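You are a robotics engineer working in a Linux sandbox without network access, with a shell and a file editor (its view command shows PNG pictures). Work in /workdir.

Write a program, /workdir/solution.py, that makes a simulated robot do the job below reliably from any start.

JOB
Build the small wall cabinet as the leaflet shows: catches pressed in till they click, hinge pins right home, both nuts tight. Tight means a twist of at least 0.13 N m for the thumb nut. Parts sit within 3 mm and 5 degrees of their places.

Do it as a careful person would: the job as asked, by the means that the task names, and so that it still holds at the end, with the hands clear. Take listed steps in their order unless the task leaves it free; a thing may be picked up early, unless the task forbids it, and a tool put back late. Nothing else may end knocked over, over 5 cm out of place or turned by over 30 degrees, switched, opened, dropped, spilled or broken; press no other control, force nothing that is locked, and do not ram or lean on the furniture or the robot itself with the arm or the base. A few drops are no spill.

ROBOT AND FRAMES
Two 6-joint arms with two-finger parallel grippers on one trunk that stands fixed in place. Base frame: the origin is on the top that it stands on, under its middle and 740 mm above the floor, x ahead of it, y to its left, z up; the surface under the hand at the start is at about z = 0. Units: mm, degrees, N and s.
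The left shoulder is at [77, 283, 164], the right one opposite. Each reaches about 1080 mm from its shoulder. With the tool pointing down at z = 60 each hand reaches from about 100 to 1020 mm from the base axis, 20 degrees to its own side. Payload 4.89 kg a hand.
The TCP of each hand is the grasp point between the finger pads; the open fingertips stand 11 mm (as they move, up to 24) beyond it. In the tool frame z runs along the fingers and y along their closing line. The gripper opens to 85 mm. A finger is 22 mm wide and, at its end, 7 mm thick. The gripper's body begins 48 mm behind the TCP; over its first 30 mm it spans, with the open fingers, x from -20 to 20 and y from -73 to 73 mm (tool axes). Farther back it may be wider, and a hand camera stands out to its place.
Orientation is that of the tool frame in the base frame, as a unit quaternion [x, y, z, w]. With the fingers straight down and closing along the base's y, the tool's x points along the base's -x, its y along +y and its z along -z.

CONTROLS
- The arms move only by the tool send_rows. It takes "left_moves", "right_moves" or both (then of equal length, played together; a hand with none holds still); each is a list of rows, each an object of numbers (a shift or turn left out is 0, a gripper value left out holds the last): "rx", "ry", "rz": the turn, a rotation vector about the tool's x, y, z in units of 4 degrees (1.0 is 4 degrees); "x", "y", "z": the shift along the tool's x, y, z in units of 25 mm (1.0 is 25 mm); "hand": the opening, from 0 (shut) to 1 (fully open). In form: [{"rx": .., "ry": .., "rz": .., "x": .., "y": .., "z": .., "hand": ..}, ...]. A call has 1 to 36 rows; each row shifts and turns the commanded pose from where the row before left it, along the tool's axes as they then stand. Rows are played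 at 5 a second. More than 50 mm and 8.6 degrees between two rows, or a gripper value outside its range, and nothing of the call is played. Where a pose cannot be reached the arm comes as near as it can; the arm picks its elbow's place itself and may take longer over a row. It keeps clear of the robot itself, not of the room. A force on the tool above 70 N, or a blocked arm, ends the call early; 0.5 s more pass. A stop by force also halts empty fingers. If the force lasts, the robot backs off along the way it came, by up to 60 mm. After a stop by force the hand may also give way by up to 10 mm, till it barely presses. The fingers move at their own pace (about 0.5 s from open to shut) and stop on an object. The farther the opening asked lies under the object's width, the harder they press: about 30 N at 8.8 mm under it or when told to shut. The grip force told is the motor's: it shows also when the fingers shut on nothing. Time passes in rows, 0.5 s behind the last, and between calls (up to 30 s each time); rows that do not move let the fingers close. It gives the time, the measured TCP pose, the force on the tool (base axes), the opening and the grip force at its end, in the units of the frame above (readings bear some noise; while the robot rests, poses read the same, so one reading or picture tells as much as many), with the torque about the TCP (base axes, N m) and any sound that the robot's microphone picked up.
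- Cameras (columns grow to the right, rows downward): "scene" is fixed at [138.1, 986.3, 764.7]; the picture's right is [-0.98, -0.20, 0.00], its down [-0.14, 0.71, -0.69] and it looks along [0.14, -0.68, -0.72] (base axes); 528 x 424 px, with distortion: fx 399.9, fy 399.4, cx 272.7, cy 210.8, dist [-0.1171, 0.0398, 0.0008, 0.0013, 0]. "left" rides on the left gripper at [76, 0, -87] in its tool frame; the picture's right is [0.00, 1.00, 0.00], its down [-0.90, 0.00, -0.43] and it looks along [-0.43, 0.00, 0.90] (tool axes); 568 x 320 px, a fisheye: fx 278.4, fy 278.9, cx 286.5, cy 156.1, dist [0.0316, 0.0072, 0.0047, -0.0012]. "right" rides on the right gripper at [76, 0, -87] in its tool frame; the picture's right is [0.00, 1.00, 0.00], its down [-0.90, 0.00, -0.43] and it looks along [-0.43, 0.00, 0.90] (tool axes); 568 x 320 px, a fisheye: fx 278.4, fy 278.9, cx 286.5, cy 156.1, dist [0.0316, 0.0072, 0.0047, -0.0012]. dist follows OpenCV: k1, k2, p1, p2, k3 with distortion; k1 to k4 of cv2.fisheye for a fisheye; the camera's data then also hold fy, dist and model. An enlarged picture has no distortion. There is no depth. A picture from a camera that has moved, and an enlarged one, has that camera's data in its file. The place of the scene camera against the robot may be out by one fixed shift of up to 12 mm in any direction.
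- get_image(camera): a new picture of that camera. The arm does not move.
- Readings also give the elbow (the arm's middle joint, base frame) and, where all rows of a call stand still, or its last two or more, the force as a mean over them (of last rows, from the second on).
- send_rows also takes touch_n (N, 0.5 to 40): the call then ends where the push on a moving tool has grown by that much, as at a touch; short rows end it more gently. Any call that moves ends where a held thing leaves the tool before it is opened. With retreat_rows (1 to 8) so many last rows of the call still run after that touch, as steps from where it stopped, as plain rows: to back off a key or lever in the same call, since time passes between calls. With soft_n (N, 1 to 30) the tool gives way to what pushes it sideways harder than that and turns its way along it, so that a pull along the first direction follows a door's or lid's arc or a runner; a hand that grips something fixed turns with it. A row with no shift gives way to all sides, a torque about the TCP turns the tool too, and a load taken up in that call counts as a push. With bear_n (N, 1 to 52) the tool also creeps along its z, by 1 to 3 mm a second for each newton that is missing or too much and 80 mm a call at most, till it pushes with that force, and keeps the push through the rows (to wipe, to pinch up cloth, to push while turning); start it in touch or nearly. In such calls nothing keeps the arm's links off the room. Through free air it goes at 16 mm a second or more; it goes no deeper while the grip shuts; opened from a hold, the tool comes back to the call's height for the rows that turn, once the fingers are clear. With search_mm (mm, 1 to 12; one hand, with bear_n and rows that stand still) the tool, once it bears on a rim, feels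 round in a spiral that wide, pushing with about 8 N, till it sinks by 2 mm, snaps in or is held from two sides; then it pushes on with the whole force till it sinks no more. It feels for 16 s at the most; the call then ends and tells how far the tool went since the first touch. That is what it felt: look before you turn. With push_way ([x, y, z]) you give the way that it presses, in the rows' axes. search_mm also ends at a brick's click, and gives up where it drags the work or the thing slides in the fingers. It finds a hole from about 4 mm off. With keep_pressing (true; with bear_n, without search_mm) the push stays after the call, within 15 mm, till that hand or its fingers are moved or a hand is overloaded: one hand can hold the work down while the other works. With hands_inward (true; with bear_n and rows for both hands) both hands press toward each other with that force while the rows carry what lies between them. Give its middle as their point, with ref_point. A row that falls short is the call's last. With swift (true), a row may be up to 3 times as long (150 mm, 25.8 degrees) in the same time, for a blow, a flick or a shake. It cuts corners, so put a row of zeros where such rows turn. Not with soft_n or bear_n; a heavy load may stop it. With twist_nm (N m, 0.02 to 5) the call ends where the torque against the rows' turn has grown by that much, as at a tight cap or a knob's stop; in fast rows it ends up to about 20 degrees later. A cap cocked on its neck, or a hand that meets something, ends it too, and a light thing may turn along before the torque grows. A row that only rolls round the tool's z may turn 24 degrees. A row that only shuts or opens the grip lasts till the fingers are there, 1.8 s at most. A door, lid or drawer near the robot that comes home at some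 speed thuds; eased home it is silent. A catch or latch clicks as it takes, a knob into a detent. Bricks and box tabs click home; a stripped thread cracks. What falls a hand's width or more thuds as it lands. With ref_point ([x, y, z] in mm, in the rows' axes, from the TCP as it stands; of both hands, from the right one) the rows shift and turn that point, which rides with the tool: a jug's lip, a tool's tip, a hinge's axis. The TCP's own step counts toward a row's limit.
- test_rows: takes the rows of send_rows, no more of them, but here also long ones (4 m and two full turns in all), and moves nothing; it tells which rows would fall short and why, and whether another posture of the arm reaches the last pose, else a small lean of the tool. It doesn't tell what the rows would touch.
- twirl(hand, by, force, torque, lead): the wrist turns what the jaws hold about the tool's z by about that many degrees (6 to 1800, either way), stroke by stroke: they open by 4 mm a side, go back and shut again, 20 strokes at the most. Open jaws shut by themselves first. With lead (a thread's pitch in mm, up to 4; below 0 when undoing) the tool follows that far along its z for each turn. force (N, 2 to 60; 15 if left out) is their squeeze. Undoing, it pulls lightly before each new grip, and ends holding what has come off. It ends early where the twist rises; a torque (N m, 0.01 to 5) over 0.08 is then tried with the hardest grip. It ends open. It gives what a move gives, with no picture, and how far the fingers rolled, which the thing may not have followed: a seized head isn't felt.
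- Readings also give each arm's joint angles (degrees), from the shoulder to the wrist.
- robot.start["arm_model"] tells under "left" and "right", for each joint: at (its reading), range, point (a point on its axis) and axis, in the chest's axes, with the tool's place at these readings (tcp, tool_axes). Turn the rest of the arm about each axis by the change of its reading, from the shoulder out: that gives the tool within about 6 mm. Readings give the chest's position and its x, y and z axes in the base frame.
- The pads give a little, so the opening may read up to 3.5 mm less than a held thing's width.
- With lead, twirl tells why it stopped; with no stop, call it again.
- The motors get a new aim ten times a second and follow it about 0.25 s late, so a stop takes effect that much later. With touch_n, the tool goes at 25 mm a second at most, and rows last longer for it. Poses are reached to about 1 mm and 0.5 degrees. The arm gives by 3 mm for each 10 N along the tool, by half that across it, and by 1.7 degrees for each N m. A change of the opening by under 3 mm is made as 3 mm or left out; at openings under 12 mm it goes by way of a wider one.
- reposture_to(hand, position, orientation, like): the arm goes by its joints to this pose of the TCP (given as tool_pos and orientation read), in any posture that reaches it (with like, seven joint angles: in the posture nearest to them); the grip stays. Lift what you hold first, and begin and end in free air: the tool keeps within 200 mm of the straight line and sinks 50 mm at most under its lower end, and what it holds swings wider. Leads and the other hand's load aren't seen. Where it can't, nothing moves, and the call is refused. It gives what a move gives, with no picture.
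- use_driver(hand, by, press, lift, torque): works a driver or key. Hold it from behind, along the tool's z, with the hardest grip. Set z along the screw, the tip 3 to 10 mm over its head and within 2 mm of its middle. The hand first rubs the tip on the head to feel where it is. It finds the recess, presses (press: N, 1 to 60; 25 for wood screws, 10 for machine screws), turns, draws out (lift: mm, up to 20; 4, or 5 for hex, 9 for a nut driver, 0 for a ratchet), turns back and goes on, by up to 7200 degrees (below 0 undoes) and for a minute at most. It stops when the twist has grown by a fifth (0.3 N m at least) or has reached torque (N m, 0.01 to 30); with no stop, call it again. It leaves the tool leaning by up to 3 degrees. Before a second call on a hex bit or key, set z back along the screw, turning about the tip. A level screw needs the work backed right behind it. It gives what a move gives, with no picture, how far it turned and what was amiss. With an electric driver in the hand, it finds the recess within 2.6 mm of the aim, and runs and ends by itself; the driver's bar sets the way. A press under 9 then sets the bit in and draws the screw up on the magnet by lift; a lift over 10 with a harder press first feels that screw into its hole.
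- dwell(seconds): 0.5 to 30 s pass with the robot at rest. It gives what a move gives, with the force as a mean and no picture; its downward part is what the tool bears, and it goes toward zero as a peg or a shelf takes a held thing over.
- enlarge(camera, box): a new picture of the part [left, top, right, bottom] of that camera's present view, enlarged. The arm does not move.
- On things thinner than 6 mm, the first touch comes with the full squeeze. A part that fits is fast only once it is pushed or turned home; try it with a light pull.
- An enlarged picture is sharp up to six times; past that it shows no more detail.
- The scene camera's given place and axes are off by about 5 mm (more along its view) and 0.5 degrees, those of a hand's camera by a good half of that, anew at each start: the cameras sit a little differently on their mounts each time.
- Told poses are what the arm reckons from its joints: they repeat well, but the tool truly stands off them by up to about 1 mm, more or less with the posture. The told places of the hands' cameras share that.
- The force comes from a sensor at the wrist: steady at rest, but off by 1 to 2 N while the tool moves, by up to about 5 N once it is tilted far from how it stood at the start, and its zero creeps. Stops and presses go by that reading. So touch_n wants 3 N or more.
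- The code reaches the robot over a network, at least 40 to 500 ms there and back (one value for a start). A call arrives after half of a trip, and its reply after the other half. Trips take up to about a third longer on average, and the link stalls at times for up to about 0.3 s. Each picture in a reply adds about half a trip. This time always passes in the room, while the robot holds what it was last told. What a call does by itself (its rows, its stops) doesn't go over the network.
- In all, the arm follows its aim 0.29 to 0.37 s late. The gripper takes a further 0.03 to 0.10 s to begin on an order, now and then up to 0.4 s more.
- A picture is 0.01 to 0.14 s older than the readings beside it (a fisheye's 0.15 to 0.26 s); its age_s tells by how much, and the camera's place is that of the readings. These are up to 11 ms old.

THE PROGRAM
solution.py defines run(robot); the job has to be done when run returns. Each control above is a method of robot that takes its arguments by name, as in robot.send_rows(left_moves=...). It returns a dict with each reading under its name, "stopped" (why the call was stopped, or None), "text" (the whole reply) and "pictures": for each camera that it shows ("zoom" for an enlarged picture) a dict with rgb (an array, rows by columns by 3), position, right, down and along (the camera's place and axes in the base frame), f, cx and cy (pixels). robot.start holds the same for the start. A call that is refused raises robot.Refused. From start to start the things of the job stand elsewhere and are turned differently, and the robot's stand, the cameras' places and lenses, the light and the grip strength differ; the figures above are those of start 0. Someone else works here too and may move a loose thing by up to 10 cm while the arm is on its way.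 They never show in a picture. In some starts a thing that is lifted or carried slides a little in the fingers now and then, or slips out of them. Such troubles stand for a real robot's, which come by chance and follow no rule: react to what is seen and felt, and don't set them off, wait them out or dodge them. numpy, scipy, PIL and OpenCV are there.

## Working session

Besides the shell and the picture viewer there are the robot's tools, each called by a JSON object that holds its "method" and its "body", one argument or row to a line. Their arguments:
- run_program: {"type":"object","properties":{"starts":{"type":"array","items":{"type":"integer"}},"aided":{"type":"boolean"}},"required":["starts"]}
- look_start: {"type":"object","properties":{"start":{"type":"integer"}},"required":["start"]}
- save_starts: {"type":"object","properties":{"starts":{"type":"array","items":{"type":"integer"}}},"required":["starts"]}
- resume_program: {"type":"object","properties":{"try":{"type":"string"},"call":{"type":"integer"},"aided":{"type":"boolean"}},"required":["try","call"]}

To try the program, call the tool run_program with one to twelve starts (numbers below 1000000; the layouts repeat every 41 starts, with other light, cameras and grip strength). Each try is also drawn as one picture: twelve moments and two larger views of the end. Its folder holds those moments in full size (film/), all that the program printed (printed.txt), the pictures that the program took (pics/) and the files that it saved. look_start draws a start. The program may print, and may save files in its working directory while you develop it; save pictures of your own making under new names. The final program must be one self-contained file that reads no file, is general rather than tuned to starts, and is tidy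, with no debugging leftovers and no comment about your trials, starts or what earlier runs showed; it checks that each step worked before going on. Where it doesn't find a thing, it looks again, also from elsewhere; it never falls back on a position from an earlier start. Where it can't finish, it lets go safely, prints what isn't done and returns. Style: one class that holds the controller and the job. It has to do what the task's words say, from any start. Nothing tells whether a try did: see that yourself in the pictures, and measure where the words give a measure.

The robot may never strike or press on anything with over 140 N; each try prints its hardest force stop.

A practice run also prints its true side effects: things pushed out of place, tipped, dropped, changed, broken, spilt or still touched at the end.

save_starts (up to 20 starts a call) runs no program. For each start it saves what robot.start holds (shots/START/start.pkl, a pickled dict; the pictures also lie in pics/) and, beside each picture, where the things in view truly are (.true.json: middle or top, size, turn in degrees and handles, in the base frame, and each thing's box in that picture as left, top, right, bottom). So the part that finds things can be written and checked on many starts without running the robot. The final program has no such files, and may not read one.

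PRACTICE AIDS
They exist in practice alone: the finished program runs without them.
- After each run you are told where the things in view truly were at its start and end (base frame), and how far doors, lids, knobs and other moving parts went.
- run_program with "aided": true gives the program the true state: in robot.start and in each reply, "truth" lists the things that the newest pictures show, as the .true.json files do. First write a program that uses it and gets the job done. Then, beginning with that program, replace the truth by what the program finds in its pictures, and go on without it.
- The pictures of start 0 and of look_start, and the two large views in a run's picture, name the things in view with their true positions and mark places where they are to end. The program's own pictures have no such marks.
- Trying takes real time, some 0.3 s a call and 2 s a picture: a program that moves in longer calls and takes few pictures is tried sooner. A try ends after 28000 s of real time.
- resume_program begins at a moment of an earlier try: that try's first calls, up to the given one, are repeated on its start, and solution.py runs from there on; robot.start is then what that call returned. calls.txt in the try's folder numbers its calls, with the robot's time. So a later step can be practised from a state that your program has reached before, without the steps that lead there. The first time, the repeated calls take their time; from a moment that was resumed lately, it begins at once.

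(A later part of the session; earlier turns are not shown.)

```bash
cd /workdir; wc -l src/*; cat src/10_head.py src/15_shapes.py
```

```text
   109 src/10_head.py
   411 src/15_shapes.py
   305 src/20_motion.py
    33 src/30_vision.py
   160 src/35_fit.py
   273 src/40_find.py
    71 src/45_drop.py
   326 src/50_handle.py
   308 src/60_job.py
    31 src/70_run.py
     4 src/90_main.py
  2031 total
"""Builds the small wall cabinet with two arms and their hand cameras.

Lengths are in mm, angles in degrees. Poses are 4 x 4 matrices in the base frame.
"""
from contextlib import contextmanager, suppress
from functools import lru_cache
from itertools import islice, product
from types import SimpleNamespace

import cv2
import numpy as np
from scipy.ndimage import gaussian_filter1d
from scipy.spatial.distance import cdist
from scipy.spatial.transform import Rotation

HANDS = ("left", "right")
SIDE = {"left": 1, "right": -1}
OTHER = {"left": "right", "right": "left"}
UP = np.array([0.0, 0.0, 1.0])

# The cabinet in its own frame: x along its length, hinges towards -y, z from the table.
RIM, FLOOR = 85.0, 6.0
GROOVES = (-46.0, 46.0)
NOTCHES = (-108.0, -13.0, 79.0)
NOTCH_FLOOR = 70.0
BLOCKS = ((113.0, 88.0), (-75.0, 88.0))
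BLOCK_TOP = 70.5
HINGE_Y, HINGE_Z = -117.0, 85.5
# The door in its own frame: the cabinet's axes, z from its underside.
DOOR_THICK, STUD_TOP = 12.0, 48.0
STUDS = ((-48.0, 90.0), (48.0, 90.0))


def shift(x=0.0, y=0.0, z=0.0):
    T = np.eye(4)
    T[:3, 3] = x, y, z
    return T


def spin(vector):
    """The turn by a rotation vector in degrees."""
    T = np.eye(4)
    T[:3, :3] = Rotation.from_rotvec(vector, degrees=True).as_matrix()
    return T


def frame(point, yaw=0.0):
    return shift(*point) @ spin(UP * yaw)


def inv(T):
    out = np.eye(4)
    out[:3, :3] = T[:3, :3].T
    out[:3, 3] = -T[:3, :3].T @ T[:3, 3]
    return out


def at(T, points):
    return np.asarray(points, float) @ T[:3, :3].T + T[:3, 3]


def yaw_of(T):
    return np.degrees(np.arctan2(T[1, 0], T[0, 0]))


def turn_between(A, B):
    """The rotation vector from A to B, in A's axes."""
    return Rotation.from_matrix(A[:3, :3].T @ B[:3, :3]).as_rotvec(degrees=True)


def wrap(angle):
    return (angle + 180.0) % 360.0 - 180.0


def norm(v):
    return np.linalg.norm(v, axis=-1)


def unit(v):
    return v / np.maximum(norm(v), 1e-9)[..., None]


def beads(a, b, radius, count):
    """Balls (x, y, z, radius) in a row."""
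    return np.c_[np.linspace(a, b, count), np.full(count, float(radius))]


def balls_at(T, balls):
    return np.c_[at(T, balls[:, :3]), balls[:, 3]]


def fingertip(width):
    """How far the fingertips stand beyond the TCP at an opening."""
    return np.sqrt(57.06 ** 2 - (width / 2 - 5.0) ** 2) - 32.85


DOWN = spin((0, 180, 0))
LIE = spin((0, 90, 0))
MOUNT = shift(76, 0, -87) @ spin((0, -25.5, 0)) @ spin((0, 0, 90))
MAST = np.vstack([beads((-3, 0, -20), (-3, 0, 63), 50, 4), beads((8, 0, 30), (-204, 0, 800), 24, 36)])
SLACK = 11.0
PARKING = (75.0, 120.0, 160.0)
SLOWLY = {"step": 20, "turn": 3, "rest": 5}
# Where the hands look from: first round, and for what is still missing then.
VIEWS = ((("left", (450, 600, 400), 0), ("left", (430, 230, 400), 0), ("left", (330, 520, 380), -80),
          ("left", (260, 170, 380), -100), ("right", (400, -170, 400), 0), ("right", (400, -560, 380), 0),
          ("right", (300, -380, 380), 60), ("right", (240, -20, 380), 100)),
         (("right", (170, 30, 260), 100), ("right", (200, 290, 260), 80), ("left", (290, 560, 260), -100),
          ("left", (420, 800, 400), 0)))


# An outline is an array of edge points: place, direction of the edge, direction to its brighter side.

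def line(a, b, bright, step=3.0):
    a, b = np.asarray(a, float), np.asarray(b, float)
    count = max(1, int(norm(b - a) / step))
    points = a + (b - a) * ((np.arange(count) + 0.5) / count)[:, None]
    return np.c_[points, np.tile(np.r_[unit(b - a), bright], (count, 1))]


def circle(centre, radius, bright, count=24):
    """A level circle that is brighter outside (1) or inside (-1)."""
    angles = np.linspace(0, 2 * np.pi, count, endpoint=False)
    out = np.c_[np.cos(angles), np.sin(angles), np.zeros(count)]
    return np.c_[np.asarray(centre, float) + radius * out, np.cross(UP, out), bright * out]


def oblong(x, y, z, step=3.0):
    """A bright level face with its corners at plus and minus x and y."""
    return np.vstack([line((-x + 1, s * y, z), (x - 1, s * y, z), (0, -s, 0), step) for s in (1, -1)]
                     + [line((s * x, -y + 1, z), (s * x, y - 1, z), (-s, 0, 0), min(step, y / 8)) for s in (1, -1)])


def flanks(eye, radius, low, high, bright, step=1.5):
    """The two sides of a cylinder round the z axis, as seen from the eye."""
    towards = np.r_[eye[:2], 0] / max(norm(eye[:2]), radius * 1.01)
    cosine = radius / max(norm(eye[:2]), radius * 1.01)
    outs = [cosine * towards + s * np.sqrt(1 - cosine ** 2) * np.cross(UP, towards) for s in (1, -1)]
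    return np.vstack([line(radius * out + low * UP, radius * out + high * UP, bright * out, step) for out in outs])


def end_arc(eye, radius, z, facing, bright, count=24):
    """The part of a cylinder's end (facing up: 1, down: -1) that borders on the background."""
    edges = circle((0, 0, z), radius, 1, count)
    side_seen = ((eye - edges[:, :3]) * edges[:, 6:]).sum(1) > 0
    edges[:, 6:] = bright * (edges[:, 6:] + facing * UP)
    return edges[side_seen != ((eye[2] - z) * facing > 0)]


def moved(T, edges):
    return np.c_[at(T, edges[:, :3]), edges[:, 3:6] @ T[:3, :3].T, edges[:, 6:] @ T[:3, :3].T]


def cabinet_outline(eye):
    edges = []
    for s in (1, -1):
        edges += [line((s * 150, -107, RIM), (s * 150, 107, RIM), (-s, 0, 0)),
                  line((-90, s * 110, RIM), (90, s * 110, RIM), (0, -s, 0)),
                  line((s * 138, -94, RIM), (s * 138, -6, RIM), (s, 0, 0)),
                  line((s * 138, 94, RIM), (s * 138, 6, RIM), (s, 0, 0))]
        for a, b in ((-135, -115), (-101, -52), (-40, -20), (-6, 40), (52, 72), (86, 135)):
            edges.append(line((a, s * 98, RIM), (b, s * 98, RIM), (0, s, 0)))
        for k in (1, -1):
            for x in [x + k * 3.4 for x in GROOVES] + [x + k * 4.4 for x in NOTCHES]:
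                edges.append(line((x, s * 99.5, RIM), (x, s * 101.5, RIM), (k, 0, 0), 1))
            edges.append(line((s * 139.5, k * 3.4, RIM), (s * 141.5, k * 3.4, RIM), (0, k, 0), 1))
    return np.vstack(edges)


def finger_outline(width):
    """The fingertips in the tool frame, as the hand's camera sees them against a bright ground."""
    tip, half, edges = fingertip(width) + 0.1, width / 2, []
    for s in (1, -1):
        edges += [line((8.5, s * (half + 1), tip), (8.5, s * (half + 5.5), tip), (0, 0, 1), 0.4),
                  line((10.7, s * (half + 6.6), tip - 6), (10.7, s * (half + 6.6), tip - 14), (0, s, 0), 0.7),
                  line((6, s * half, tip), (-6, s * half, tip), (0, -s, 0), 1.0)]
    return np.vstack(edges)


def lying(outline):
    """The outline of a round part, with its z axis laid along x."""
    return placed_at(LIE, outline)


def door_outline(eye):
    return oblong(150, 110, DOOR_THICK, 4.0)


def panelled_outline(eye):
    return np.vstack([door_outline(eye), oblong(110, 70, DOOR_THICK, 4.0) * (1, 1, 1, 1, 1, 1, -1, -1, -1)])


def face_outline(eye):
    """The same without the edges that a glimpse of the door's narrow side blurs."""
    edges = panelled_outline(eye)
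    outside = ((edges[:, :3] - eye) * edges[:, 6:]).sum(1) / max(eye[2] - DOOR_THICK, 1)
    panel = (np.abs(edges[:, :2]) < (120, 80)).all(1)
    return edges[panel | (outside < -0.01) | (outside > 0.25)]


def placed_at(T, outline):
    """An outline that stands at T in another frame."""
    return lambda eye: moved(T, outline(at(inv(T), eye)))


def knuckle_outline(spans, z):
    """Bright hinge knuckles that reach over these spans of x, on either side."""
    return lambda eye: np.vstack([moved(shift(s * (a + b) / 2, HINGE_Y, z), oblong((b - a) / 2, 4, 4, 1.0))
                                  for a, b in spans for s in (1, -1)])


def corner_outline(side):
    """The door's edges at a hinge, from the hinge's middle."""
    beside = [line((s * 13, 7, 11.5), (s * 25, 7, 11.5), (0, 1, 0), 0.6) for s in (1, -1)]
    return np.vstack([*beside, line((side * 26, 9, 11.5), (side * 26, 90, 11.5), (-side, 0, 0), 1.5)])


def barrel_outline(eye):
    """The gleam on the cabinet's two knuckles of a hinge."""
    return np.vstack([moved(shift(s * 19, 0, 5.5), oblong(7, 3, 0, 1.0)) for s in (1, -1)])


def barrel_ends(eye):
    ends = lying(lambda eye: np.vstack([end_arc(eye, 6.4, s * 26, s, -1, 90) for s in (1, -1)]))(eye)
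    return ends[(np.abs(ends[:, 1]) < 3) & (ends[:, 2] > 0)]


def leaflet_outline(eye):
    return np.vstack([line((0, -207, 0), (0, 207, 0), (1, 0, 0), 6.0),
                      *(line((2, s * 210, 0), (40, s * 210, 0), (0, -s, 0), 2.0) for s in (1, -1))])


def block_outline(eye):
    return circle((0, 0, 0), 4.3, 1, 40)


def shelf_outline(eye):
    edges = oblong(102, 3, 36)
    return np.vstack([edges[np.abs(edges[:, 0]) > 5], slot_outline(eye)[::2]])


def slot_outline(eye):
    return np.vstack([line((s * 3.45, -2, 36), (s * 3.45, 2, 36), (s, 0, 0), 0.4) for s in (1, -1)])


def divider_outline(eye):
    return oblong(142, 3, 29)


def board_outline(length, height, slots, depth):
    """A whole board from any side; its slots reach over a span of z."""
    def outline(eye):
        edges = [line((x + s * 3.4, 3 * np.sign(eye[1]), depth[0]), (x + s * 3.4, 3 * np.sign(eye[1]), depth[1]), (s, 0, 0), 2.0)
                 for x in slots for s in (1, -1)]
        for a, b in product((1, -1), (1, -1)):
            if (eye[1] * a > 3) != (eye[2] * b > height):
                edges.append(line((-length, 3 * a, height * b), (length, 3 * a, height * b), (0, -a, -b), 4.0))
            if (eye[1] * a > 3) != (eye[0] * b > length):
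                edges.append(line((length * b, 3 * a, -height), (length * b, 3 * a, height), (-b, -a, 0), 2.5))
        return np.vstack(edges)
    return outline


def roller_outline(radius, low, high):
    """A shiny round part on its side: it gleams along its top."""
    def outline(eye):
        top = unit(unit(eye * (0, 1, 1)) + UP)
        across = np.cross((1, 0, 0), top)
        edges = [line(0.8 * radius * s * across + (low + 1, 0, 0), 0.8 * radius * s * across + (high - 1, 0, 0),
                      -s * across, 1.0) for s in (1, -1)]
        rim = [radius * (np.cos(a) * top + np.sin(a) * across) for a in np.linspace(-0.7, 0.7, 15)]
        edges += [line(a + (x, 0, 0), b + (x, 0, 0), (-x, 0, 0)) for a, b in zip(rim, rim[1:]) for x in (low, high)]
        return np.vstack(edges)
    return outline


def bar_outline(eye):
    return np.vstack([oblong(80, 8, 4), circle((48, 0, 4), 3.7, 1, 12), circle((-48, 0, 4), 3.7, 1, 12)])


def rail_outline(eye):
    return np.vstack([flanks(eye, 4, -101, 101, -1, 3.0), *(end_arc(eye, 4, s * 102.5, s, -1, 32) for s in (1, -1))])


def pin_outline(eye):
    """Its tip is towards z."""
    shoulder = end_arc(eye, 6, -15.5, 1, -1, 36)
    return np.vstack([flanks(eye, 6, -32.8, -16.5, -1), flanks(eye, 2.5, -12, 29, -1), end_arc(eye, 5.4, -34.65, -1, -1),
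                      end_arc(eye, 1, 35.5, 1, -1, 16),
                      shoulder[np.abs(np.cross(unit(eye * (1, 1, 0)), shoulder[:, :3])[:, 2]) > 3]])


def catch_outline(eye):
    """Its magnet is towards z."""
    return np.vstack([flanks(eye, 7, -2, 9, 1, 0.8), flanks(eye, 4, -9.3, -5, 1, 0.8), end_arc(eye, 3.3, -10.5, -1, 1, 16),
                      end_arc(eye, 7, 9.5, 1, 1, 32)])


def upturned_catch_outline(eye):
    return np.vstack([flanks(eye, 7, -9, 1, 1), end_arc(eye, 7, 1.5, 1, 1, 32), end_arc(eye, 7, -9.5, -1, 1, 32)])


def magnet_outline(eye):
    return circle((0, 0, 10.5), 5.9, -1, 36)


def stud_outline(eye):
    return flanks(eye, 2.9, DOOR_THICK + 4, STUD_TOP - 2, 1, 1.0)


def gripped_spacer(eye):
    return np.vstack([circle((0, 0, 10), 7, 0, 32), circle((0, 0, 10), 3.3, 0, 20), end_arc(eye, 6.95, -10, -1, 0, 48)])


def gripped_nut(eye):
    return end_arc(eye, 9.8, -8.5, -1, 0, 64)


def gripped_catch(eye):
    return circle((0, 0, 9.5), 7, 0, 48)


def spacer_outline(eye):
    return np.vstack([circle((0, 0, 10), 7, -1, 32), circle((0, 0, 10), 3.3, 1, 20)])


def nut_outline(eye):
    return circle((0, 0, 6.5), 8.8, -1, 36)


def upturned_nut_outline(eye):
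    return np.vstack([circle((0, 0, 8.5), 9.7, -1, 36), circle((0, 0, 8.5), 3, 1, 18)])


def lightness(rgb):
    return rgb.mean(-1)


def greenness(rgb):
    return rgb @ np.float32([-0.5, 2, -1])


def redness(rgb):
    return 200 * (rgb[..., 0] - rgb[..., 1]) / (rgb[..., 0] + rgb[..., 1] + 20)


def yellowness(rgb):
    return rgb[..., 0] - rgb[..., 2]


def goldness(rgb):
    return 200 * yellowness(rgb) / (rgb[..., 0] + rgb[..., 2] + 30)


def is_gold(colours):
    body = np.mean(colours([(x, y, 4) for x in range(-32, -17, 2) for y in (-3.5, -2, 0, 2, 3.5)]), 0)
    grounds = [np.median(colours([(x, y, -14) for x in range(-10, 20, 5)]), 0) for y in (-15, 15)]
    return body[2] < 0.55 * body[0] and all(yellowness(body) > yellowness(ground) + 35 for ground in grounds) \
        and any(ground[2] > 0.6 * ground[0] for ground in grounds)


def is_magnet(colours):
    disc, rim = (np.median(lightness(colours(circle((0, 0, 10), r, 1)[:, :3]))) for r in (2.5, 6.7))
    around = np.median(lightness(colours(circle((0, 0, 0), 15, 1)[:, :3])))
    return disc > 1.7 * rim and rim < 1.15 * around


def is_black(colours):
    body = np.median(colours(circle((-3, 0, 3), 3, 1)[:, :3]), 0)
    ground = colours(circle((0, 0, -6), 17, 1)[:, :3])
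    return body.max() < 125 and np.mean(greenness(ground) > 1.3 * greenness(body) + 2) > 0.7


def is_black_on_top(colours):
    return is_black(lambda points: colours(points + (3, 0, 2)))


def is_domed(colours):
    middle, edge = (np.median(lightness(colours(circle((0, 0, 8), r, 1)[:, :3]))) for r in (1.5, 5.2))
    return middle > 0.7 * edge


def box(half, centre=(0, 0, 0), turn=(0, 0, 0)):
    return shift(*centre) @ spin(turn), np.array(half, float)


def from_above(tips, width, x=0.0, lean=0.0):
    """A grasp: the tool in the part's frame, shut to `width` along y with the middle of its tips at (x, 0, tips)."""
    return shift(x, 0, tips) @ spin((0, lean, 0)) @ DOWN @ shift(z=-fingertip(width)), width


def leaning(bottom, width, x=0.0, leans=(12, -12, 24, -24, 36, -36, 50, -50, 62, -62)):
    """Grasps with a leaning tool, the lower corner of its tips just above the part's bottom."""
    return [from_above(bottom + 1 + 11 * abs(np.sin(a)), width, x - 7 * np.cos(a) * np.sign(a), np.degrees(a))
            for a in np.radians(leans)]


def turned(grasps, turns, x=0.0):
    """The grasps, turned about the vertical and shifted along x."""
    return [(shift(x) @ S @ T, width) for T, width in grasps for S in turns]


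def any_way(bottom, across, along):
    """Grasps for a round part that lies along x: across it, or from end to end."""
    return [grasp for yaw, width in ((0, across), (90, along))
            for grasp in turned([from_above(bottom + 1.2, width)] + leaning(bottom, width), [spin(UP * yaw) @ S for S in HALF_TURN])]


def kind(outline, shade, heights, boxes, turn=180, step=2.5, scale=2.0, least=0.6, looks=None, count=1,
         pitch=0.0, grasps=(), makeshift=(), alike=(np.eye(4),), rolls=(np.eye(4),), fine=None, gripped=None,
         before=None, slants=(0,)):
    """What a kind of thing looks like, where it may lie, how big it is, how it is taken, and what lie it is turned from."""
    return SimpleNamespace(**locals())


HALF_TURN = [spin(UP * yaw) for yaw in (0, 180)]
ROUND = [spin(UP * yaw) for yaw in range(0, 360, 15)]
ROLLS = [spin((roll, 0, 0)) for roll in (0, 18, -18, 33, -33)]


def fallen_board(length, height, slots, depth, offsets, count):
    """It is taken by its top, or else across its width at these offsets from its middle."""
    flat = [spin((roll, 0, 0)) @ S for roll in (90, -90) for S in HALF_TURN]
    return kind(board_outline(length, height, slots, depth), yellowness, (20.0,), [box((length, 3, height))], scale=3.0,
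                least=0.45, count=count, slants=[s * slant for slant in (22, 38, 54, 72, 90, 105) for s in (1, -1)],
                grasps=[from_above(height - deep, 6.0, x) for deep in (20, 9) for x in (0, 35, -35, 75, -75)], alike=HALF_TURN,
                makeshift=[grasp for x in offsets for s in (1, -1) for tips in (-8.0, -2.2)
                           for grasp in turned([from_above(tips, 2.0 * height)], flat, s * x)])


KINDS = {
    "cabinet": kind(cabinet_outline, lightness, (0.0,),
                    [box((150, 110, 3), (0, 0, 3))] + [box((11, 10, 6), (x, y, BLOCK_TOP - 6)) for x, y in BLOCKS]
                    + [part for s in (1, -1) for part in (box((6, 110, RIM / 2), (s * 144, 0, RIM / 2)),
                                                          box((150, 6, RIM / 2), (0, s * 104, RIM / 2)),
                                                          box((26, 6.5, 6.5), (s * 124, HINGE_Y, HINGE_Z)))],
                    step=2.0, scale=3.0, least=0.58),
    "door": kind(door_outline, lightness, (30.0,),
                 [box((150, 110, 6), (0, 0, 6))] + [box((3, 3, 18), (x, y, 30)) for x, y in STUDS]
                 + [box((11, 6.5, 6.5), (s * 124, HINGE_Y, 0.5)) for s in (1, -1)], scale=3.5, least=0.55,
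                 fine=face_outline,
                 grasps=[grasp for x, y in STUDS for grasp in turned(
                     [from_above(14.0, 6.0)], [frame((x, y, 0), np.degrees(np.arctan2(-x, y))) @ S for S in HALF_TURN])]),
    "leaflet": kind(leaflet_outline, lightness, (0.0,), [box((15, 212, 150), (81, 0, 127), (0, 27, 0)),
                                                         box((60, 212, 60), (130, 0, 60))],
                    turn=0, scale=3.5, least=0.35),
    "rack": kind(None, None, (0.0,), [box((80, 123, 3), (0, 0, 3)), box((5, 123, 11), (62, 0, 11)),
                                      box((5, 123, 11), (-62, 0, 11))]),
    "strip": kind(None, None, (0.0,), [box((200, 20, 5), (0, 0, 5))] + [
        box(half, (s * x, 0, 10 + half[2])) for x, half in ((55, (3, 3, 6)), (143, (3, 8, 7)), (189, (4, 9, 4))) for s in (1, -1)]),
    "shelf": kind(shelf_outline, lightness, (42.0,), [box((102, 3, 36))], count=2, grasps=[from_above(14.0, 6.0)],
                  alike=HALF_TURN, before="fallen shelf"),
    "fallen shelf": fallen_board(102, 36, (0,), (-5, 35), (55, 70, 88), 2),
    "divider": kind(divider_outline, lightness, (35.0,), [box((142, 3, 29))], step=2.0, grasps=[from_above(7.0, 6.0)],
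                    alike=HALF_TURN, before="fallen divider"),
    "fallen divider": fallen_board(142, 29, GROOVES, (-28, 0), (64, 80, 100, 125), 1),
    "rail": kind(lying(rail_outline), redness, (22.0, 4.0), [box((102.5, 4, 4))], step=3.0, count=3,
                 grasps=[from_above(tips, 8.0, x) for x in (0, 30, -30) for tips in (-6.5, -3.0)], alike=HALF_TURN,
                 makeshift=[grasp for x in (0, 40, -40, 90, -90) for grasp in turned([from_above(-3.0, 8.0)], ROLLS, x)]),
    "bar": kind(bar_outline, lightness, (4.0, 22.0), [box((80, 8, 4))], step=3.0, least=0.68, pitch=3.0,
                gripped=bar_outline,
                grasps=[from_above(-2.8, 16.0, x) for x in (0, 25, -25, 68, -68)], alike=HALF_TURN,
                makeshift=[grasp for x in (0, 68, -68) for grasp in leaning(-4, 16.0, x)]),
    "pin": kind(lying(pin_outline), goldness, (24.0, 4.8), [box((9.6, 6, 6), (-25.1, 0, 0)), box((25, 2.5, 2.5), (10, 0, 0))],
                turn=360, step=7.5, scale=1.5, looks=is_gold, count=2, rolls=ROLLS,
                grasps=turned([from_above(-4.0, 12.0)], HALF_TURN[1:], -29.0),
                makeshift=turned([from_above(-5.0, 12.0)] + leaning(-6, 12.0), HALF_TURN, -25.5)
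                + turned([from_above(-3.0, 5.0)], [R @ S for R in ROLLS for S in HALF_TURN], -1.0)
                + turned([from_above(-3.0, 70.0)], [R @ spin(UP * yaw) for R in ROLLS for yaw in (90, -90)], 0.4)),
    "lying catch": kind(lying(catch_outline), greenness, (7.0,), [box((10.5, 7, 7))], turn=360, step=20.0, scale=1.2,
                        least=0.5, looks=is_black, count=2, grasps=leaning(-7, 14.0, 3.5, (50,)), before="upturned catch",
                        makeshift=[grasp for yaw, width in ((0, 14), (90, 21), (25, 19), (-25, 19), (70, 23), (110, 23))
                                   for grasp in turned([from_above(-5.8, width)] + leaning(-7, width),
                                                       [spin(UP * yaw) @ S for S in HALF_TURN], 3.5 * (width < 20))]),
    "upturned catch": kind(upturned_catch_outline, greenness, (10.5,), [box((7, 7, 10.5))], turn=0, scale=1.0, least=0.5,
                           looks=is_black_on_top, count=2, grasps=leaning(-10.5, 14.0, 1.4, (50,)), alike=ROUND,
                           makeshift=[from_above(-8.0, 14.0)] + leaning(-10.5, 14.0)),
    "standing catch": kind(magnet_outline, lightness, (12.5, 10.5), [box((7, 7, 10.5))], turn=0, scale=1.0, least=0.73,
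                           looks=is_magnet, count=2, grasps=[from_above(-0.5, 14.0, -3.0)], makeshift=leaning(-5, 14.0),
                           alike=ROUND, gripped=gripped_catch, before="lying catch"),
    "spacer": kind(spacer_outline, lightness, (10.0, 20.0), [box((7, 7, 10))], turn=0, scale=1.0, least=0.68, count=2,
                   grasps=[from_above(-4.0, 14.0)], makeshift=leaning(-9, 14.0), alike=ROUND, gripped=gripped_spacer,
                   before="lying spacer"),
    "lying spacer": kind(roller_outline(7, -10, 10), lightness, (7.0, 17.0), [box((10, 7, 7))], step=12.0, scale=1.0, count=2,
                         grasps=leaning(-7, 14.0, 3.5, (50,)), makeshift=any_way(-7, 14, 20), alike=HALF_TURN),
    "nut": kind(nut_outline, lightness, (8.5, 18.5), [box((9, 9, 8.5))], turn=0, scale=1.0, least=0.68, looks=is_domed,
                count=2, grasps=[from_above(-5.0, 20.0)], makeshift=leaning(-8.5, 20.0), alike=ROUND, gripped=gripped_nut,
                before="lying nut"),
    "lying nut": kind(roller_outline(9.8, -8.5, 7.5), lightness, (9.7, 19.7), [box((8.5, 9.7, 9.7))], turn=360, step=12.0,
                      scale=1.0, count=2, grasps=leaning(-9.7, 20.0, 4.1, (50,)), makeshift=any_way(-9.7, 20, 17),
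                      before="upturned nut"),
    "upturned nut": kind(upturned_nut_outline, lightness, (8.5, 18.5), [box((9, 9, 8.5))], turn=0, scale=1.0, least=0.68,
                         count=2, grasps=leaning(-8.5, 20.0, 2.9, (50,)), alike=ROUND,
                         makeshift=[from_above(-5.0, 20.0)] + leaning(-8.5, 20.0)),
}
LARGE_PARTS = ("door", "shelf", "divider", "rail", "bar", "pin")
SMALL_PARTS = ("spacer", "nut", "standing catch", "lying catch")
PARTS = LARGE_PARTS + SMALL_PARTS


def lies_of(name):
    """The kinds that are the same part in its different lies."""
    return [other for other in KINDS if other.split()[-1] == name.split()[-1]]


@lru_cache(None)
def filling(name):
    """Balls that fill a kind of thing."""
    balls = []
    for centre, half in KINDS[name].boxes:
        radius = min(max(half.min(), 5.0), 10.0)
        steps = [np.linspace(-1, 1, int(np.ceil(h / radius))) * (h - radius) if h > radius + 1 else [0] for h in half]
        points = at(centre, np.reshape(np.meshgrid(*steps), (3, -1)).T)
        balls.append(np.c_[points, np.full(len(points), radius)])
    return np.vstack(balls)


def corners(name, margin=0.0):
    signs = np.reshape(np.meshgrid(*[(-1, 1)] * 3), (3, -1)).T
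    return np.vstack([at(centre, signs * (half + (margin, margin, 0))) for centre, half in KINDS[name].boxes])
```

```bash
cd /workdir; cat src/20_motion.py src/30_vision.py
```

```text
class CabinetBuilder:
    """The controller of both arms, and the job."""

    def __init__(self, robot):
        self.robot = robot
        self.state = robot.start
        self.mount = {hand: MOUNT for hand in HANDS}
        self.held = {hand: None for hand in HANDS}
        self.things = []
        self.cabinet = None
        self.bare_places = np.zeros((0, 3))
        self.clutter = np.array([[0.0, 0.0, -1000.0, 0.0]])
        self.mistaken = []
        self.hindered = []
        self.lost = {}
        self.slots = {}
        self.calibrated = set()
        arms = np.vstack([self.arm_balls(hand, self.pose(hand)) for hand in HANDS])
        self.wall = max((arms[:, 0] + arms[:, 3]).max() + 14, 700)
        pictures, model = robot.start["pictures"], robot.start["arm_model"]
        self.lens = {hand: pictures[hand] for hand in HANDS}
        told = [np.array(model[hand]["tool_axes"]).T @ MOUNT[:3, :3] for hand in HANDS]
        seen = [self.camera_axes(pictures[hand]) for hand in HANDS]
        self.axes_fix = Rotation.from_matrix([a @ b.T for a, b in zip(told, seen)]).mean().as_matrix()

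    # ------------------------------------------------------------------ readings

    def call(self, name, **arguments):
        reply = getattr(self.robot, name)(**arguments)
        if "clock" in reply:
            self.state = reply
        return reply

    def pose(self, hand):
        T = shift(*self.state[hand + "_tool_pos"])
        T[:3, :3] = Rotation.from_quat(self.state[hand + "_orientation"]).as_matrix()
        return T

    def width(self, hand):
        return self.state[hand + "_gripper_width"]

    def force(self, hand):
        return np.array(self.state[hand + "_contact_force"])

    def torque(self, hand):
        return np.array(self.state[hand + "_ft_torque"])

    # ------------------------------------------------------------------ reach and clearance

    @staticmethod
    def joints(hand, T):
        """The joint angles and the links (as balls) of an arm with its tool at T; None out of reach."""
        mirror = np.array([1.0, SIDE[hand], 1.0])
        tool_x, tool_z = T[:3, 0] * mirror, T[:3, 2] * mirror
        base = np.array([60.0, 420.0, 164.0])
        wrist3 = T[:3, 3] * mirror - 241.8 * tool_z
        out = wrist3 - base
        radius = np.hypot(out[0], out[1])
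        if radius < 140:
            return None
        heading = np.arctan2(out[1], out[0]) + np.arcsin(134 / radius)
        ahead = np.array([np.cos(heading), np.sin(heading), 0.0])
        inward = np.array([ahead[1], -ahead[0], 0.0])
        in_plane = np.hypot(tool_z @ ahead, tool_z[2])
        axis = (tool_z @ ahead * UP - tool_z[2] * ahead) / max(in_plane, 1e-6)
        wrist2 = wrist3 - 100 * axis
        far, high = (wrist2 - base) @ ahead, wrist2[2] - base[2]
        cosine = (far ** 2 + high ** 2 - 425 ** 2 - 392 ** 2) / (2 * 425 * 392)
        if abs(cosine) > 1:
            return None
        bend = np.arccos(cosine)
        lean = np.arctan2(far, high) - np.arctan2(392 * np.sin(bend), 425 + 392 * cosine)
        q = np.degrees([-heading, lean, bend, lean + bend - np.arctan2(axis @ ahead, axis[2]) + np.pi / 2,
                        np.arctan2(in_plane, tool_z @ inward),
                        np.arctan2(tool_x @ np.cross(tool_z, axis), -tool_x @ axis)])
        q[3] = (q[3] + 76) % 360 - 76
        if (q < (-168, -93, 8, -63, 12, -173)).any() or (q > (168, 110, 161, 270, 168, 173)).any():
            return None
        elbow = base + 425 * (np.sin(lean) * ahead + np.cos(lean) * UP)
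        wrist1 = wrist2 - 127 * inward
        inner = np.vstack([beads(base - 140 * UP, base, 62, 5), beads(base + 35 * inward, base + 138 * inward, 60, 4),
                           beads(base + 138 * inward + (elbow - base) * 0.15, elbow + 138 * inward, 50, 10)])
        middle = np.vstack([beads(elbow + 138 * inward, elbow, 60, 3), beads(elbow, wrist1, 42, 9)])
        outer = np.vstack([beads(wrist1, wrist2, 42, 4), beads(wrist2, wrist3, 42, 3),
                           beads(wrist3 - 15 * tool_z, wrist3 + 100 * tool_z, 40, 4)])
        for balls in (inner, middle, outer):
            balls[:, :3] *= mirror
        return q, inner, middle, outer

    @staticmethod
    @lru_cache(64)
    def gripper_balls(width):
        """The gripper and its camera in the tool frame."""
        tip, half = fingertip(width), width / 2
        balls = [[0, 0, -72, 26], [0, 0, -100, 37], [0, 0, -128, 38], [55, 0, -120, 20],
                 [81, 10, -98, 19], [81, -10, -98, 19]]
        for s in (1, -1):
            balls += [[x, s * (half + 3.3), tip - z, 3.4] for x in (-7.6, 0, 7.6) for z in (3.4, 10, 17)]
            balls += [[x, s * (half + 6), tip - 25, 7.5] for x in (-4, 4)]
            balls += [[x, s * (half + 12), tip - 40, 11] for x in (-4, 4)]
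            balls += [[0, s * (half + 19), tip - 54, 14], [0, s * (0.5 * half + 36), -47, 14],
                      [0, s * (0.25 * half + 48), -65, 14], [0, s * 34, -75, 20]]
        return np.array(balls, float)

    def hand_balls(self, hand, T, width=None):
        """The gripper at T with what it holds."""
        balls, thing = self.gripper_balls(self.width(hand) if width is None else width), self.held[hand]
        if thing is not None:
            balls = np.vstack([balls, balls_at(thing.in_hand, filling(thing.name))])
        return balls_at(T, balls)

    def links(self, hand, T, margin):
        """The forearm and the wrist as balls, with a margin round them."""
        arm = self.joints(hand, T)
        return np.zeros((0, 4)) if arm is None else np.vstack(arm[2:]) + (0, 0, 0, margin)

    def arm_balls(self, hand, T, width=None):
        return np.vstack([self.links(hand, T, 10), self.hand_balls(hand, T, width)])

    @staticmethod
    def gap(a, b):
        return (cdist(a[:, :3], b[:, :3]) - a[:, None, 3] - b[None, :, 3]).min()

    def envelope(self, hand, T, width=None):
        """The room that the robot keeps free round an arm: up to the elbow, the forearm, and from the wrist on."""
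        arm = self.joints(hand, T)
        if arm is None:
            return None
        q, inner, middle, outer = arm
        inner[:, 3] += np.repeat((14, 34, 14, 7, 33), (1, 1, 3, 4, 10))
        middle[3:, 3] = outer[:4, 3] = 57
        half = (self.width(hand) if width is None else width) / 2
        sides = [(0, s * y, z, radius) for s in (1, -1) for y, z, radius in (
            (half + 7, 7, 16), (half + 9, -10, 16), (half + 12, -26, 16), (half / 4 + 45, -68, 24), (30, -80, 24))]
        gripper = np.vstack([sides, beads((0, 0, -93), (0, 0, -126), 53, 3)])
        return q, inner, middle, np.vstack([outer, balls_at(T, gripper), self.hand_balls(hand, T, width)])

    def robot_gap(self, hand, T, width=None, other=None):
        """The least distance of the hand at T from the robot itself, the other hand being at `other`."""
        arm = self.envelope(hand, T, width)
        if arm is None:
            return -np.inf
        q, inner, middle, outer = arm
        moving = np.vstack([outer, middle, inner[-8:]])
        least = min(self.gap(outer, inner), 4 * (159 - q[2]), self.gap(moving, MAST))
        rest = self.envelope(OTHER[hand], self.pose(OTHER[hand]) if other is None else other)
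        if rest is not None:
            least = min(least, self.gap(moving, rest[1]), self.gap(moving, np.vstack(rest[2:])) - 15)
        return least

    def distances(self, balls, ignore=()):
        """How far each ball is from the wall and the known things."""
        boxes = [(thing.pose @ centre, half) for thing in self.things for centre, half in KINDS[thing.name].boxes
                 if not any(thing is other for other in (*ignore, *self.held.values()))]
        least = self.wall - balls[:, 0]
        if boxes:
            centres, halves = (np.array(column) for column in zip(*boxes))
            outside = np.abs((balls[:, :3] - centres[:, None, :3, 3]) @ centres[:, :3, :3]) - halves[:, None]
            least = np.minimum(least, (norm(np.maximum(outside, 0)) + np.minimum(outside.max(2), 0)).min(0))
        return least - balls[:, 3]

    def clearance(self, balls, ignore=()):
        return self.distances(balls, ignore).min()

    def room_gap(self, hand, T, width=None):
        """The least distance of the arm with its hand at T from the table and the known things."""
        balls = self.arm_balls(hand, T, width)
        return min(self.clearance(balls), (balls[:, 2] - balls[:, 3]).min())

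    # ------------------------------------------------------------------ motion

    @staticmethod
    def rows_along(poses, step=48.0, turn=8.4):
        rows = []
        for A, B in zip(poses, poses[1:]):
            way, rotation = B[:3, 3] - A[:3, 3], turn_between(A, B)
            count = int(max(norm(way) / step, norm(rotation) / turn)) + 1
            for i in range(count):
                axes = (A @ spin(rotation * i / count))[:3, :3]
                values = np.r_[axes.T @ way / 25, rotation / 4] / count
                rows.append(dict(zip(("x", "y", "z", "rx", "ry", "rz"), values.tolist())))
        return rows

    def send(self, hand, rows, **options):
        """Plays rows, and gives the last reply."""
        for first in range(0, len(rows), 36):
            reply = self.call("send_rows", **{hand + "_moves": rows[first:first + 36]}, **options)
            self.check_load(hand)
            if reply["stopped"] or "out of reach" in reply["text"]:
                break
        return reply

    def move(self, hand, *poses, step=48.0, turn=8.4, rest=0, opening=None, **options):
        """Goes through the poses in straight lines and stands still for `rest` rows."""
        rows = self.rows_along([self.pose(hand), *poses], step, turn) + [{} for _ in range(rest)]
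        if opening is not None:
            rows[0]["hand"] = opening / 85
        return self.send(hand, rows, **options)

    def slide(self, hand, way, **options):
        """Shifts the tool by a vector in the base frame."""
        return self.move(hand, shift(*way) @ self.pose(hand), **options)

    def grip(self, hand, opening):
        return self.send(hand, [{"hand": opening / 85}])

    @staticmethod
    def arcs(hand, A, B):
        """The ways from A to B round the arm's base, for each way of turning the wrist."""
        base = np.array([60.0, 420.0 * SIDE[hand]])

        def coordinates(T):
            out = T[:2, 3] - base
            axis = np.cross(-UP, T[:3, 2])
            tilt = unit(axis) * np.degrees(np.arctan2(norm(axis), -T[2, 2]))
            return np.r_[np.arctan2(out[1], out[0]), norm(out), T[2, 3], yaw_of(spin(-tilt) @ T @ DOWN), tilt]

        a, b = coordinates(A), coordinates(B)
        short = wrap(b[3] - a[3])
        for roll in (short, short - np.copysign(360, short)):
            change = b - a
            change[3] = roll
            length = np.hypot(change[0] * max(a[1], b[1]), norm(change[1:3]))
            count = int(max(length / 46, np.hypot(roll, norm(change[4:])) / 8.2)) + 1
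            steps = [a + change * i / count for i in range(1, count + 1)]
            yield [shift(*base + c[1] * np.array([np.cos(c[0]), np.sin(c[0])]), c[2]) @ spin(c[4:])
                   @ spin(UP * c[3]) @ DOWN for c in steps]

    def way_is_clear(self, hand, poses, width, margin):
        last = self.joints(hand, self.pose(hand))
        for T in poses:
            arm = self.joints(hand, T)
            if arm is None or (last is not None and np.abs(arm[0] - last[0]).max() > 90):
                return False
            last = arm
        return all(self.robot_gap(hand, T, width) > margin and self.room_gap(hand, T, width) > 12 for T in poses)

    def raised(self, hand, T, height):
        """A pose, lifted towards a height as far as the arm reaches with ease."""
        for z in np.arange(height, T[2, 3], -25):
            lifted = shift(z=z - T[2, 3]) @ T
            arm = self.joints(hand, lifted)
            if arm is not None and arm[0][2] > 18:
                return lifted
        return T

    def ways(self, hand, goal, width):
        """Ways to the goal that are clear of what is known: up, round the base and down. Low ones first."""
        start = self.pose(hand)
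        base = np.array([60.0, 420.0 * SIDE[hand]])
        for margin, rise in product((14.0, -4.0), (0, 40, 90, 160, 240)):
            height = max(start[2, 3], goal[2, 3]) + rise
            A, B = (self.raised(hand, T, height) for T in (start, goal))
            easy = [shift(*unit(out) * (np.clip(norm(out), 430, 700) - norm(out)), height - T[2, 3]) @ T
                    for T, out in ((A, A[:2, 3] - base), (B, B[:2, 3] - base))]
            swing = np.diff([np.degrees(np.arctan2(*(T[:2, 3] - base)[::-1])) for T in (A, B)])[0]
            swung = frame((*base, 0), swing) @ shift(*-base)
            for stops in ([A, B], [A, *easy, B], [A, swung @ A, B], [A, inv(swung) @ B, B]):
                legs = [list(self.arcs(hand, P, Q)) for P, Q in zip(stops, stops[1:])]
                for choice in (0, 1):
                    across = [T for i, leg in enumerate(legs) for T in leg[choice if i == len(legs) // 2 else 0]]
                    if self.way_is_clear(hand, across, width, margin):
                        yield [A] * (A[2, 3] > start[2, 3] + 1).item() + across + [goal] * (B[2, 3] > goal[2, 3] + 1).item()

    def travel(self, hand, goal, then=(), opening=None, rest=3, step=48.0, turn=8.4):
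        """Takes the hand through free air to a pose from which it can go on to `then`. Gives what hinders, if anything."""
        width = self.width(hand) if opening is None else max(opening, self.width(hand))
        verdict = "the other arm or a thing"
        for way in islice(self.ways(hand, goal, width), 4):
            outline = self.rows_along([self.pose(hand), *way[len(way) // 28::len(way) // 28 + 1], goal, *then], 2000, 170)
            verdict = self.call("test_rows", **{hand + "_moves": outline})["text"]
            if "every row is in reach" in verdict:
                if self.move(hand, *way, step=step, turn=turn, rest=rest, opening=opening)["stopped"]:
                    raise RuntimeError("the hand met something on its way")
                return None if norm(self.pose(hand)[:3, 3] - goal[:3, 3]) < 12 else self.state["text"]
        return verdict

    def parked(self, hand, heading=75.0):
        """A pose out of the other hand's way, the arm pointing `heading` degrees to its own side."""
        side = SIDE[hand]
        return frame((60, 420 * side, 340), heading * side) @ shift(450, -134 * side, 0) @ DOWN

    def park(self, hand, heading=75.0, **options):
        goal = self.parked(hand, heading)
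        return norm(self.pose(hand)[:3, 3] - goal[:3, 3]) < 20 or not self.travel(hand, goal, **{"rest": 0, **options})

    def parkings(self, hand, poses):
        """The headings at which the other arm had best park while the hand is at these poses."""
        rooms = {}
        for heading in PARKING:
            place = self.parked(OTHER[hand], heading)
            there = norm((place - self.pose(OTHER[hand]))[:3, 3]) < 20
            rooms[heading] = min(*(self.robot_gap(hand, T, other=place) for T in poses), 40) + there
        return [heading for heading in sorted(PARKING, key=lambda heading: -rooms[heading])[:2] if rooms[heading] > -15]

    def go(self, hand, goal, then=(), **options):
        """Travels to a pose, the other arm making room first. False if it cannot be done."""
        for heading in self.parkings(hand, (goal, *then)):
            if not self.park(OTHER[hand], heading) and self.robot_gap(hand, goal) < 35 and self.park(hand, **options):
                self.park(OTHER[hand], heading)
            hindrance = self.travel(hand, goal, then, **options)
            if hindrance is None or "other arm" not in hindrance:
                return hindrance is None
        return False
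    # ------------------------------------------------------------------ pictures

    @staticmethod
    def camera_axes(picture):
        return Rotation.from_matrix(np.array([picture["right"], picture["down"], picture["along"]]).T).as_matrix()

    def shoot(self, hand, points, near=False):
        """An enlarged picture from a hand at rest that just holds these points."""
        seen = at(inv(self.pose(hand) @ self.mount[hand]), points)
        seen = seen[:, :2] / np.maximum(seen[:, 2:], 0.4 * norm(seen)[:, None])
        low, high = seen.min(0), seen.max(0)
        middle, half = (low + high) / 2, max((high - low).max() / 2, 0.17)
        ends = np.array([middle - (half, 0), middle + (half, 0)])
        lens = self.lens[hand]
        angle = np.arctan(norm(ends))
        angle = angle * (1 + np.polyval(np.r_[lens["dist"][::-1], 0], angle ** 2))
        pixels = (lens["cx"], lens["cy"]) + lens["f"] * angle[:, None] * unit(ends)
        rows, columns = lens["rgb"].shape[:2]
        row = int(np.clip(pixels[:, 1].mean(), 4, rows - 4))
        box = [int(np.clip(pixels[0, 0], 0, columns - 60)), row - 4, int(np.clip(pixels[1, 0], 60, columns)), row + 4]
        picture = self.call("enlarge", camera=hand, box=box)["pictures"]["zoom"]
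        tool = self.pose(hand)
        tool[:3, :3] = self.axes_fix @ self.camera_axes(picture) @ MOUNT[:3, :3].T
        picture = {"rgb": picture["rgb"].astype(np.float32), "f": picture["f"], "hand": hand, "tool": tool,
                   "centre": np.array([picture["cx"], picture["cy"]]), "width": self.width(hand)}
        picture["free"] = self.free_view(picture, near)
        return picture

    @staticmethod
    def ring(centre, radius, count=16):
        angles = np.linspace(0, 2 * np.pi, count, endpoint=False)
        return np.asarray(centre, float) + radius * np.c_[np.cos(angles), np.sin(angles), np.zeros(count)]
```

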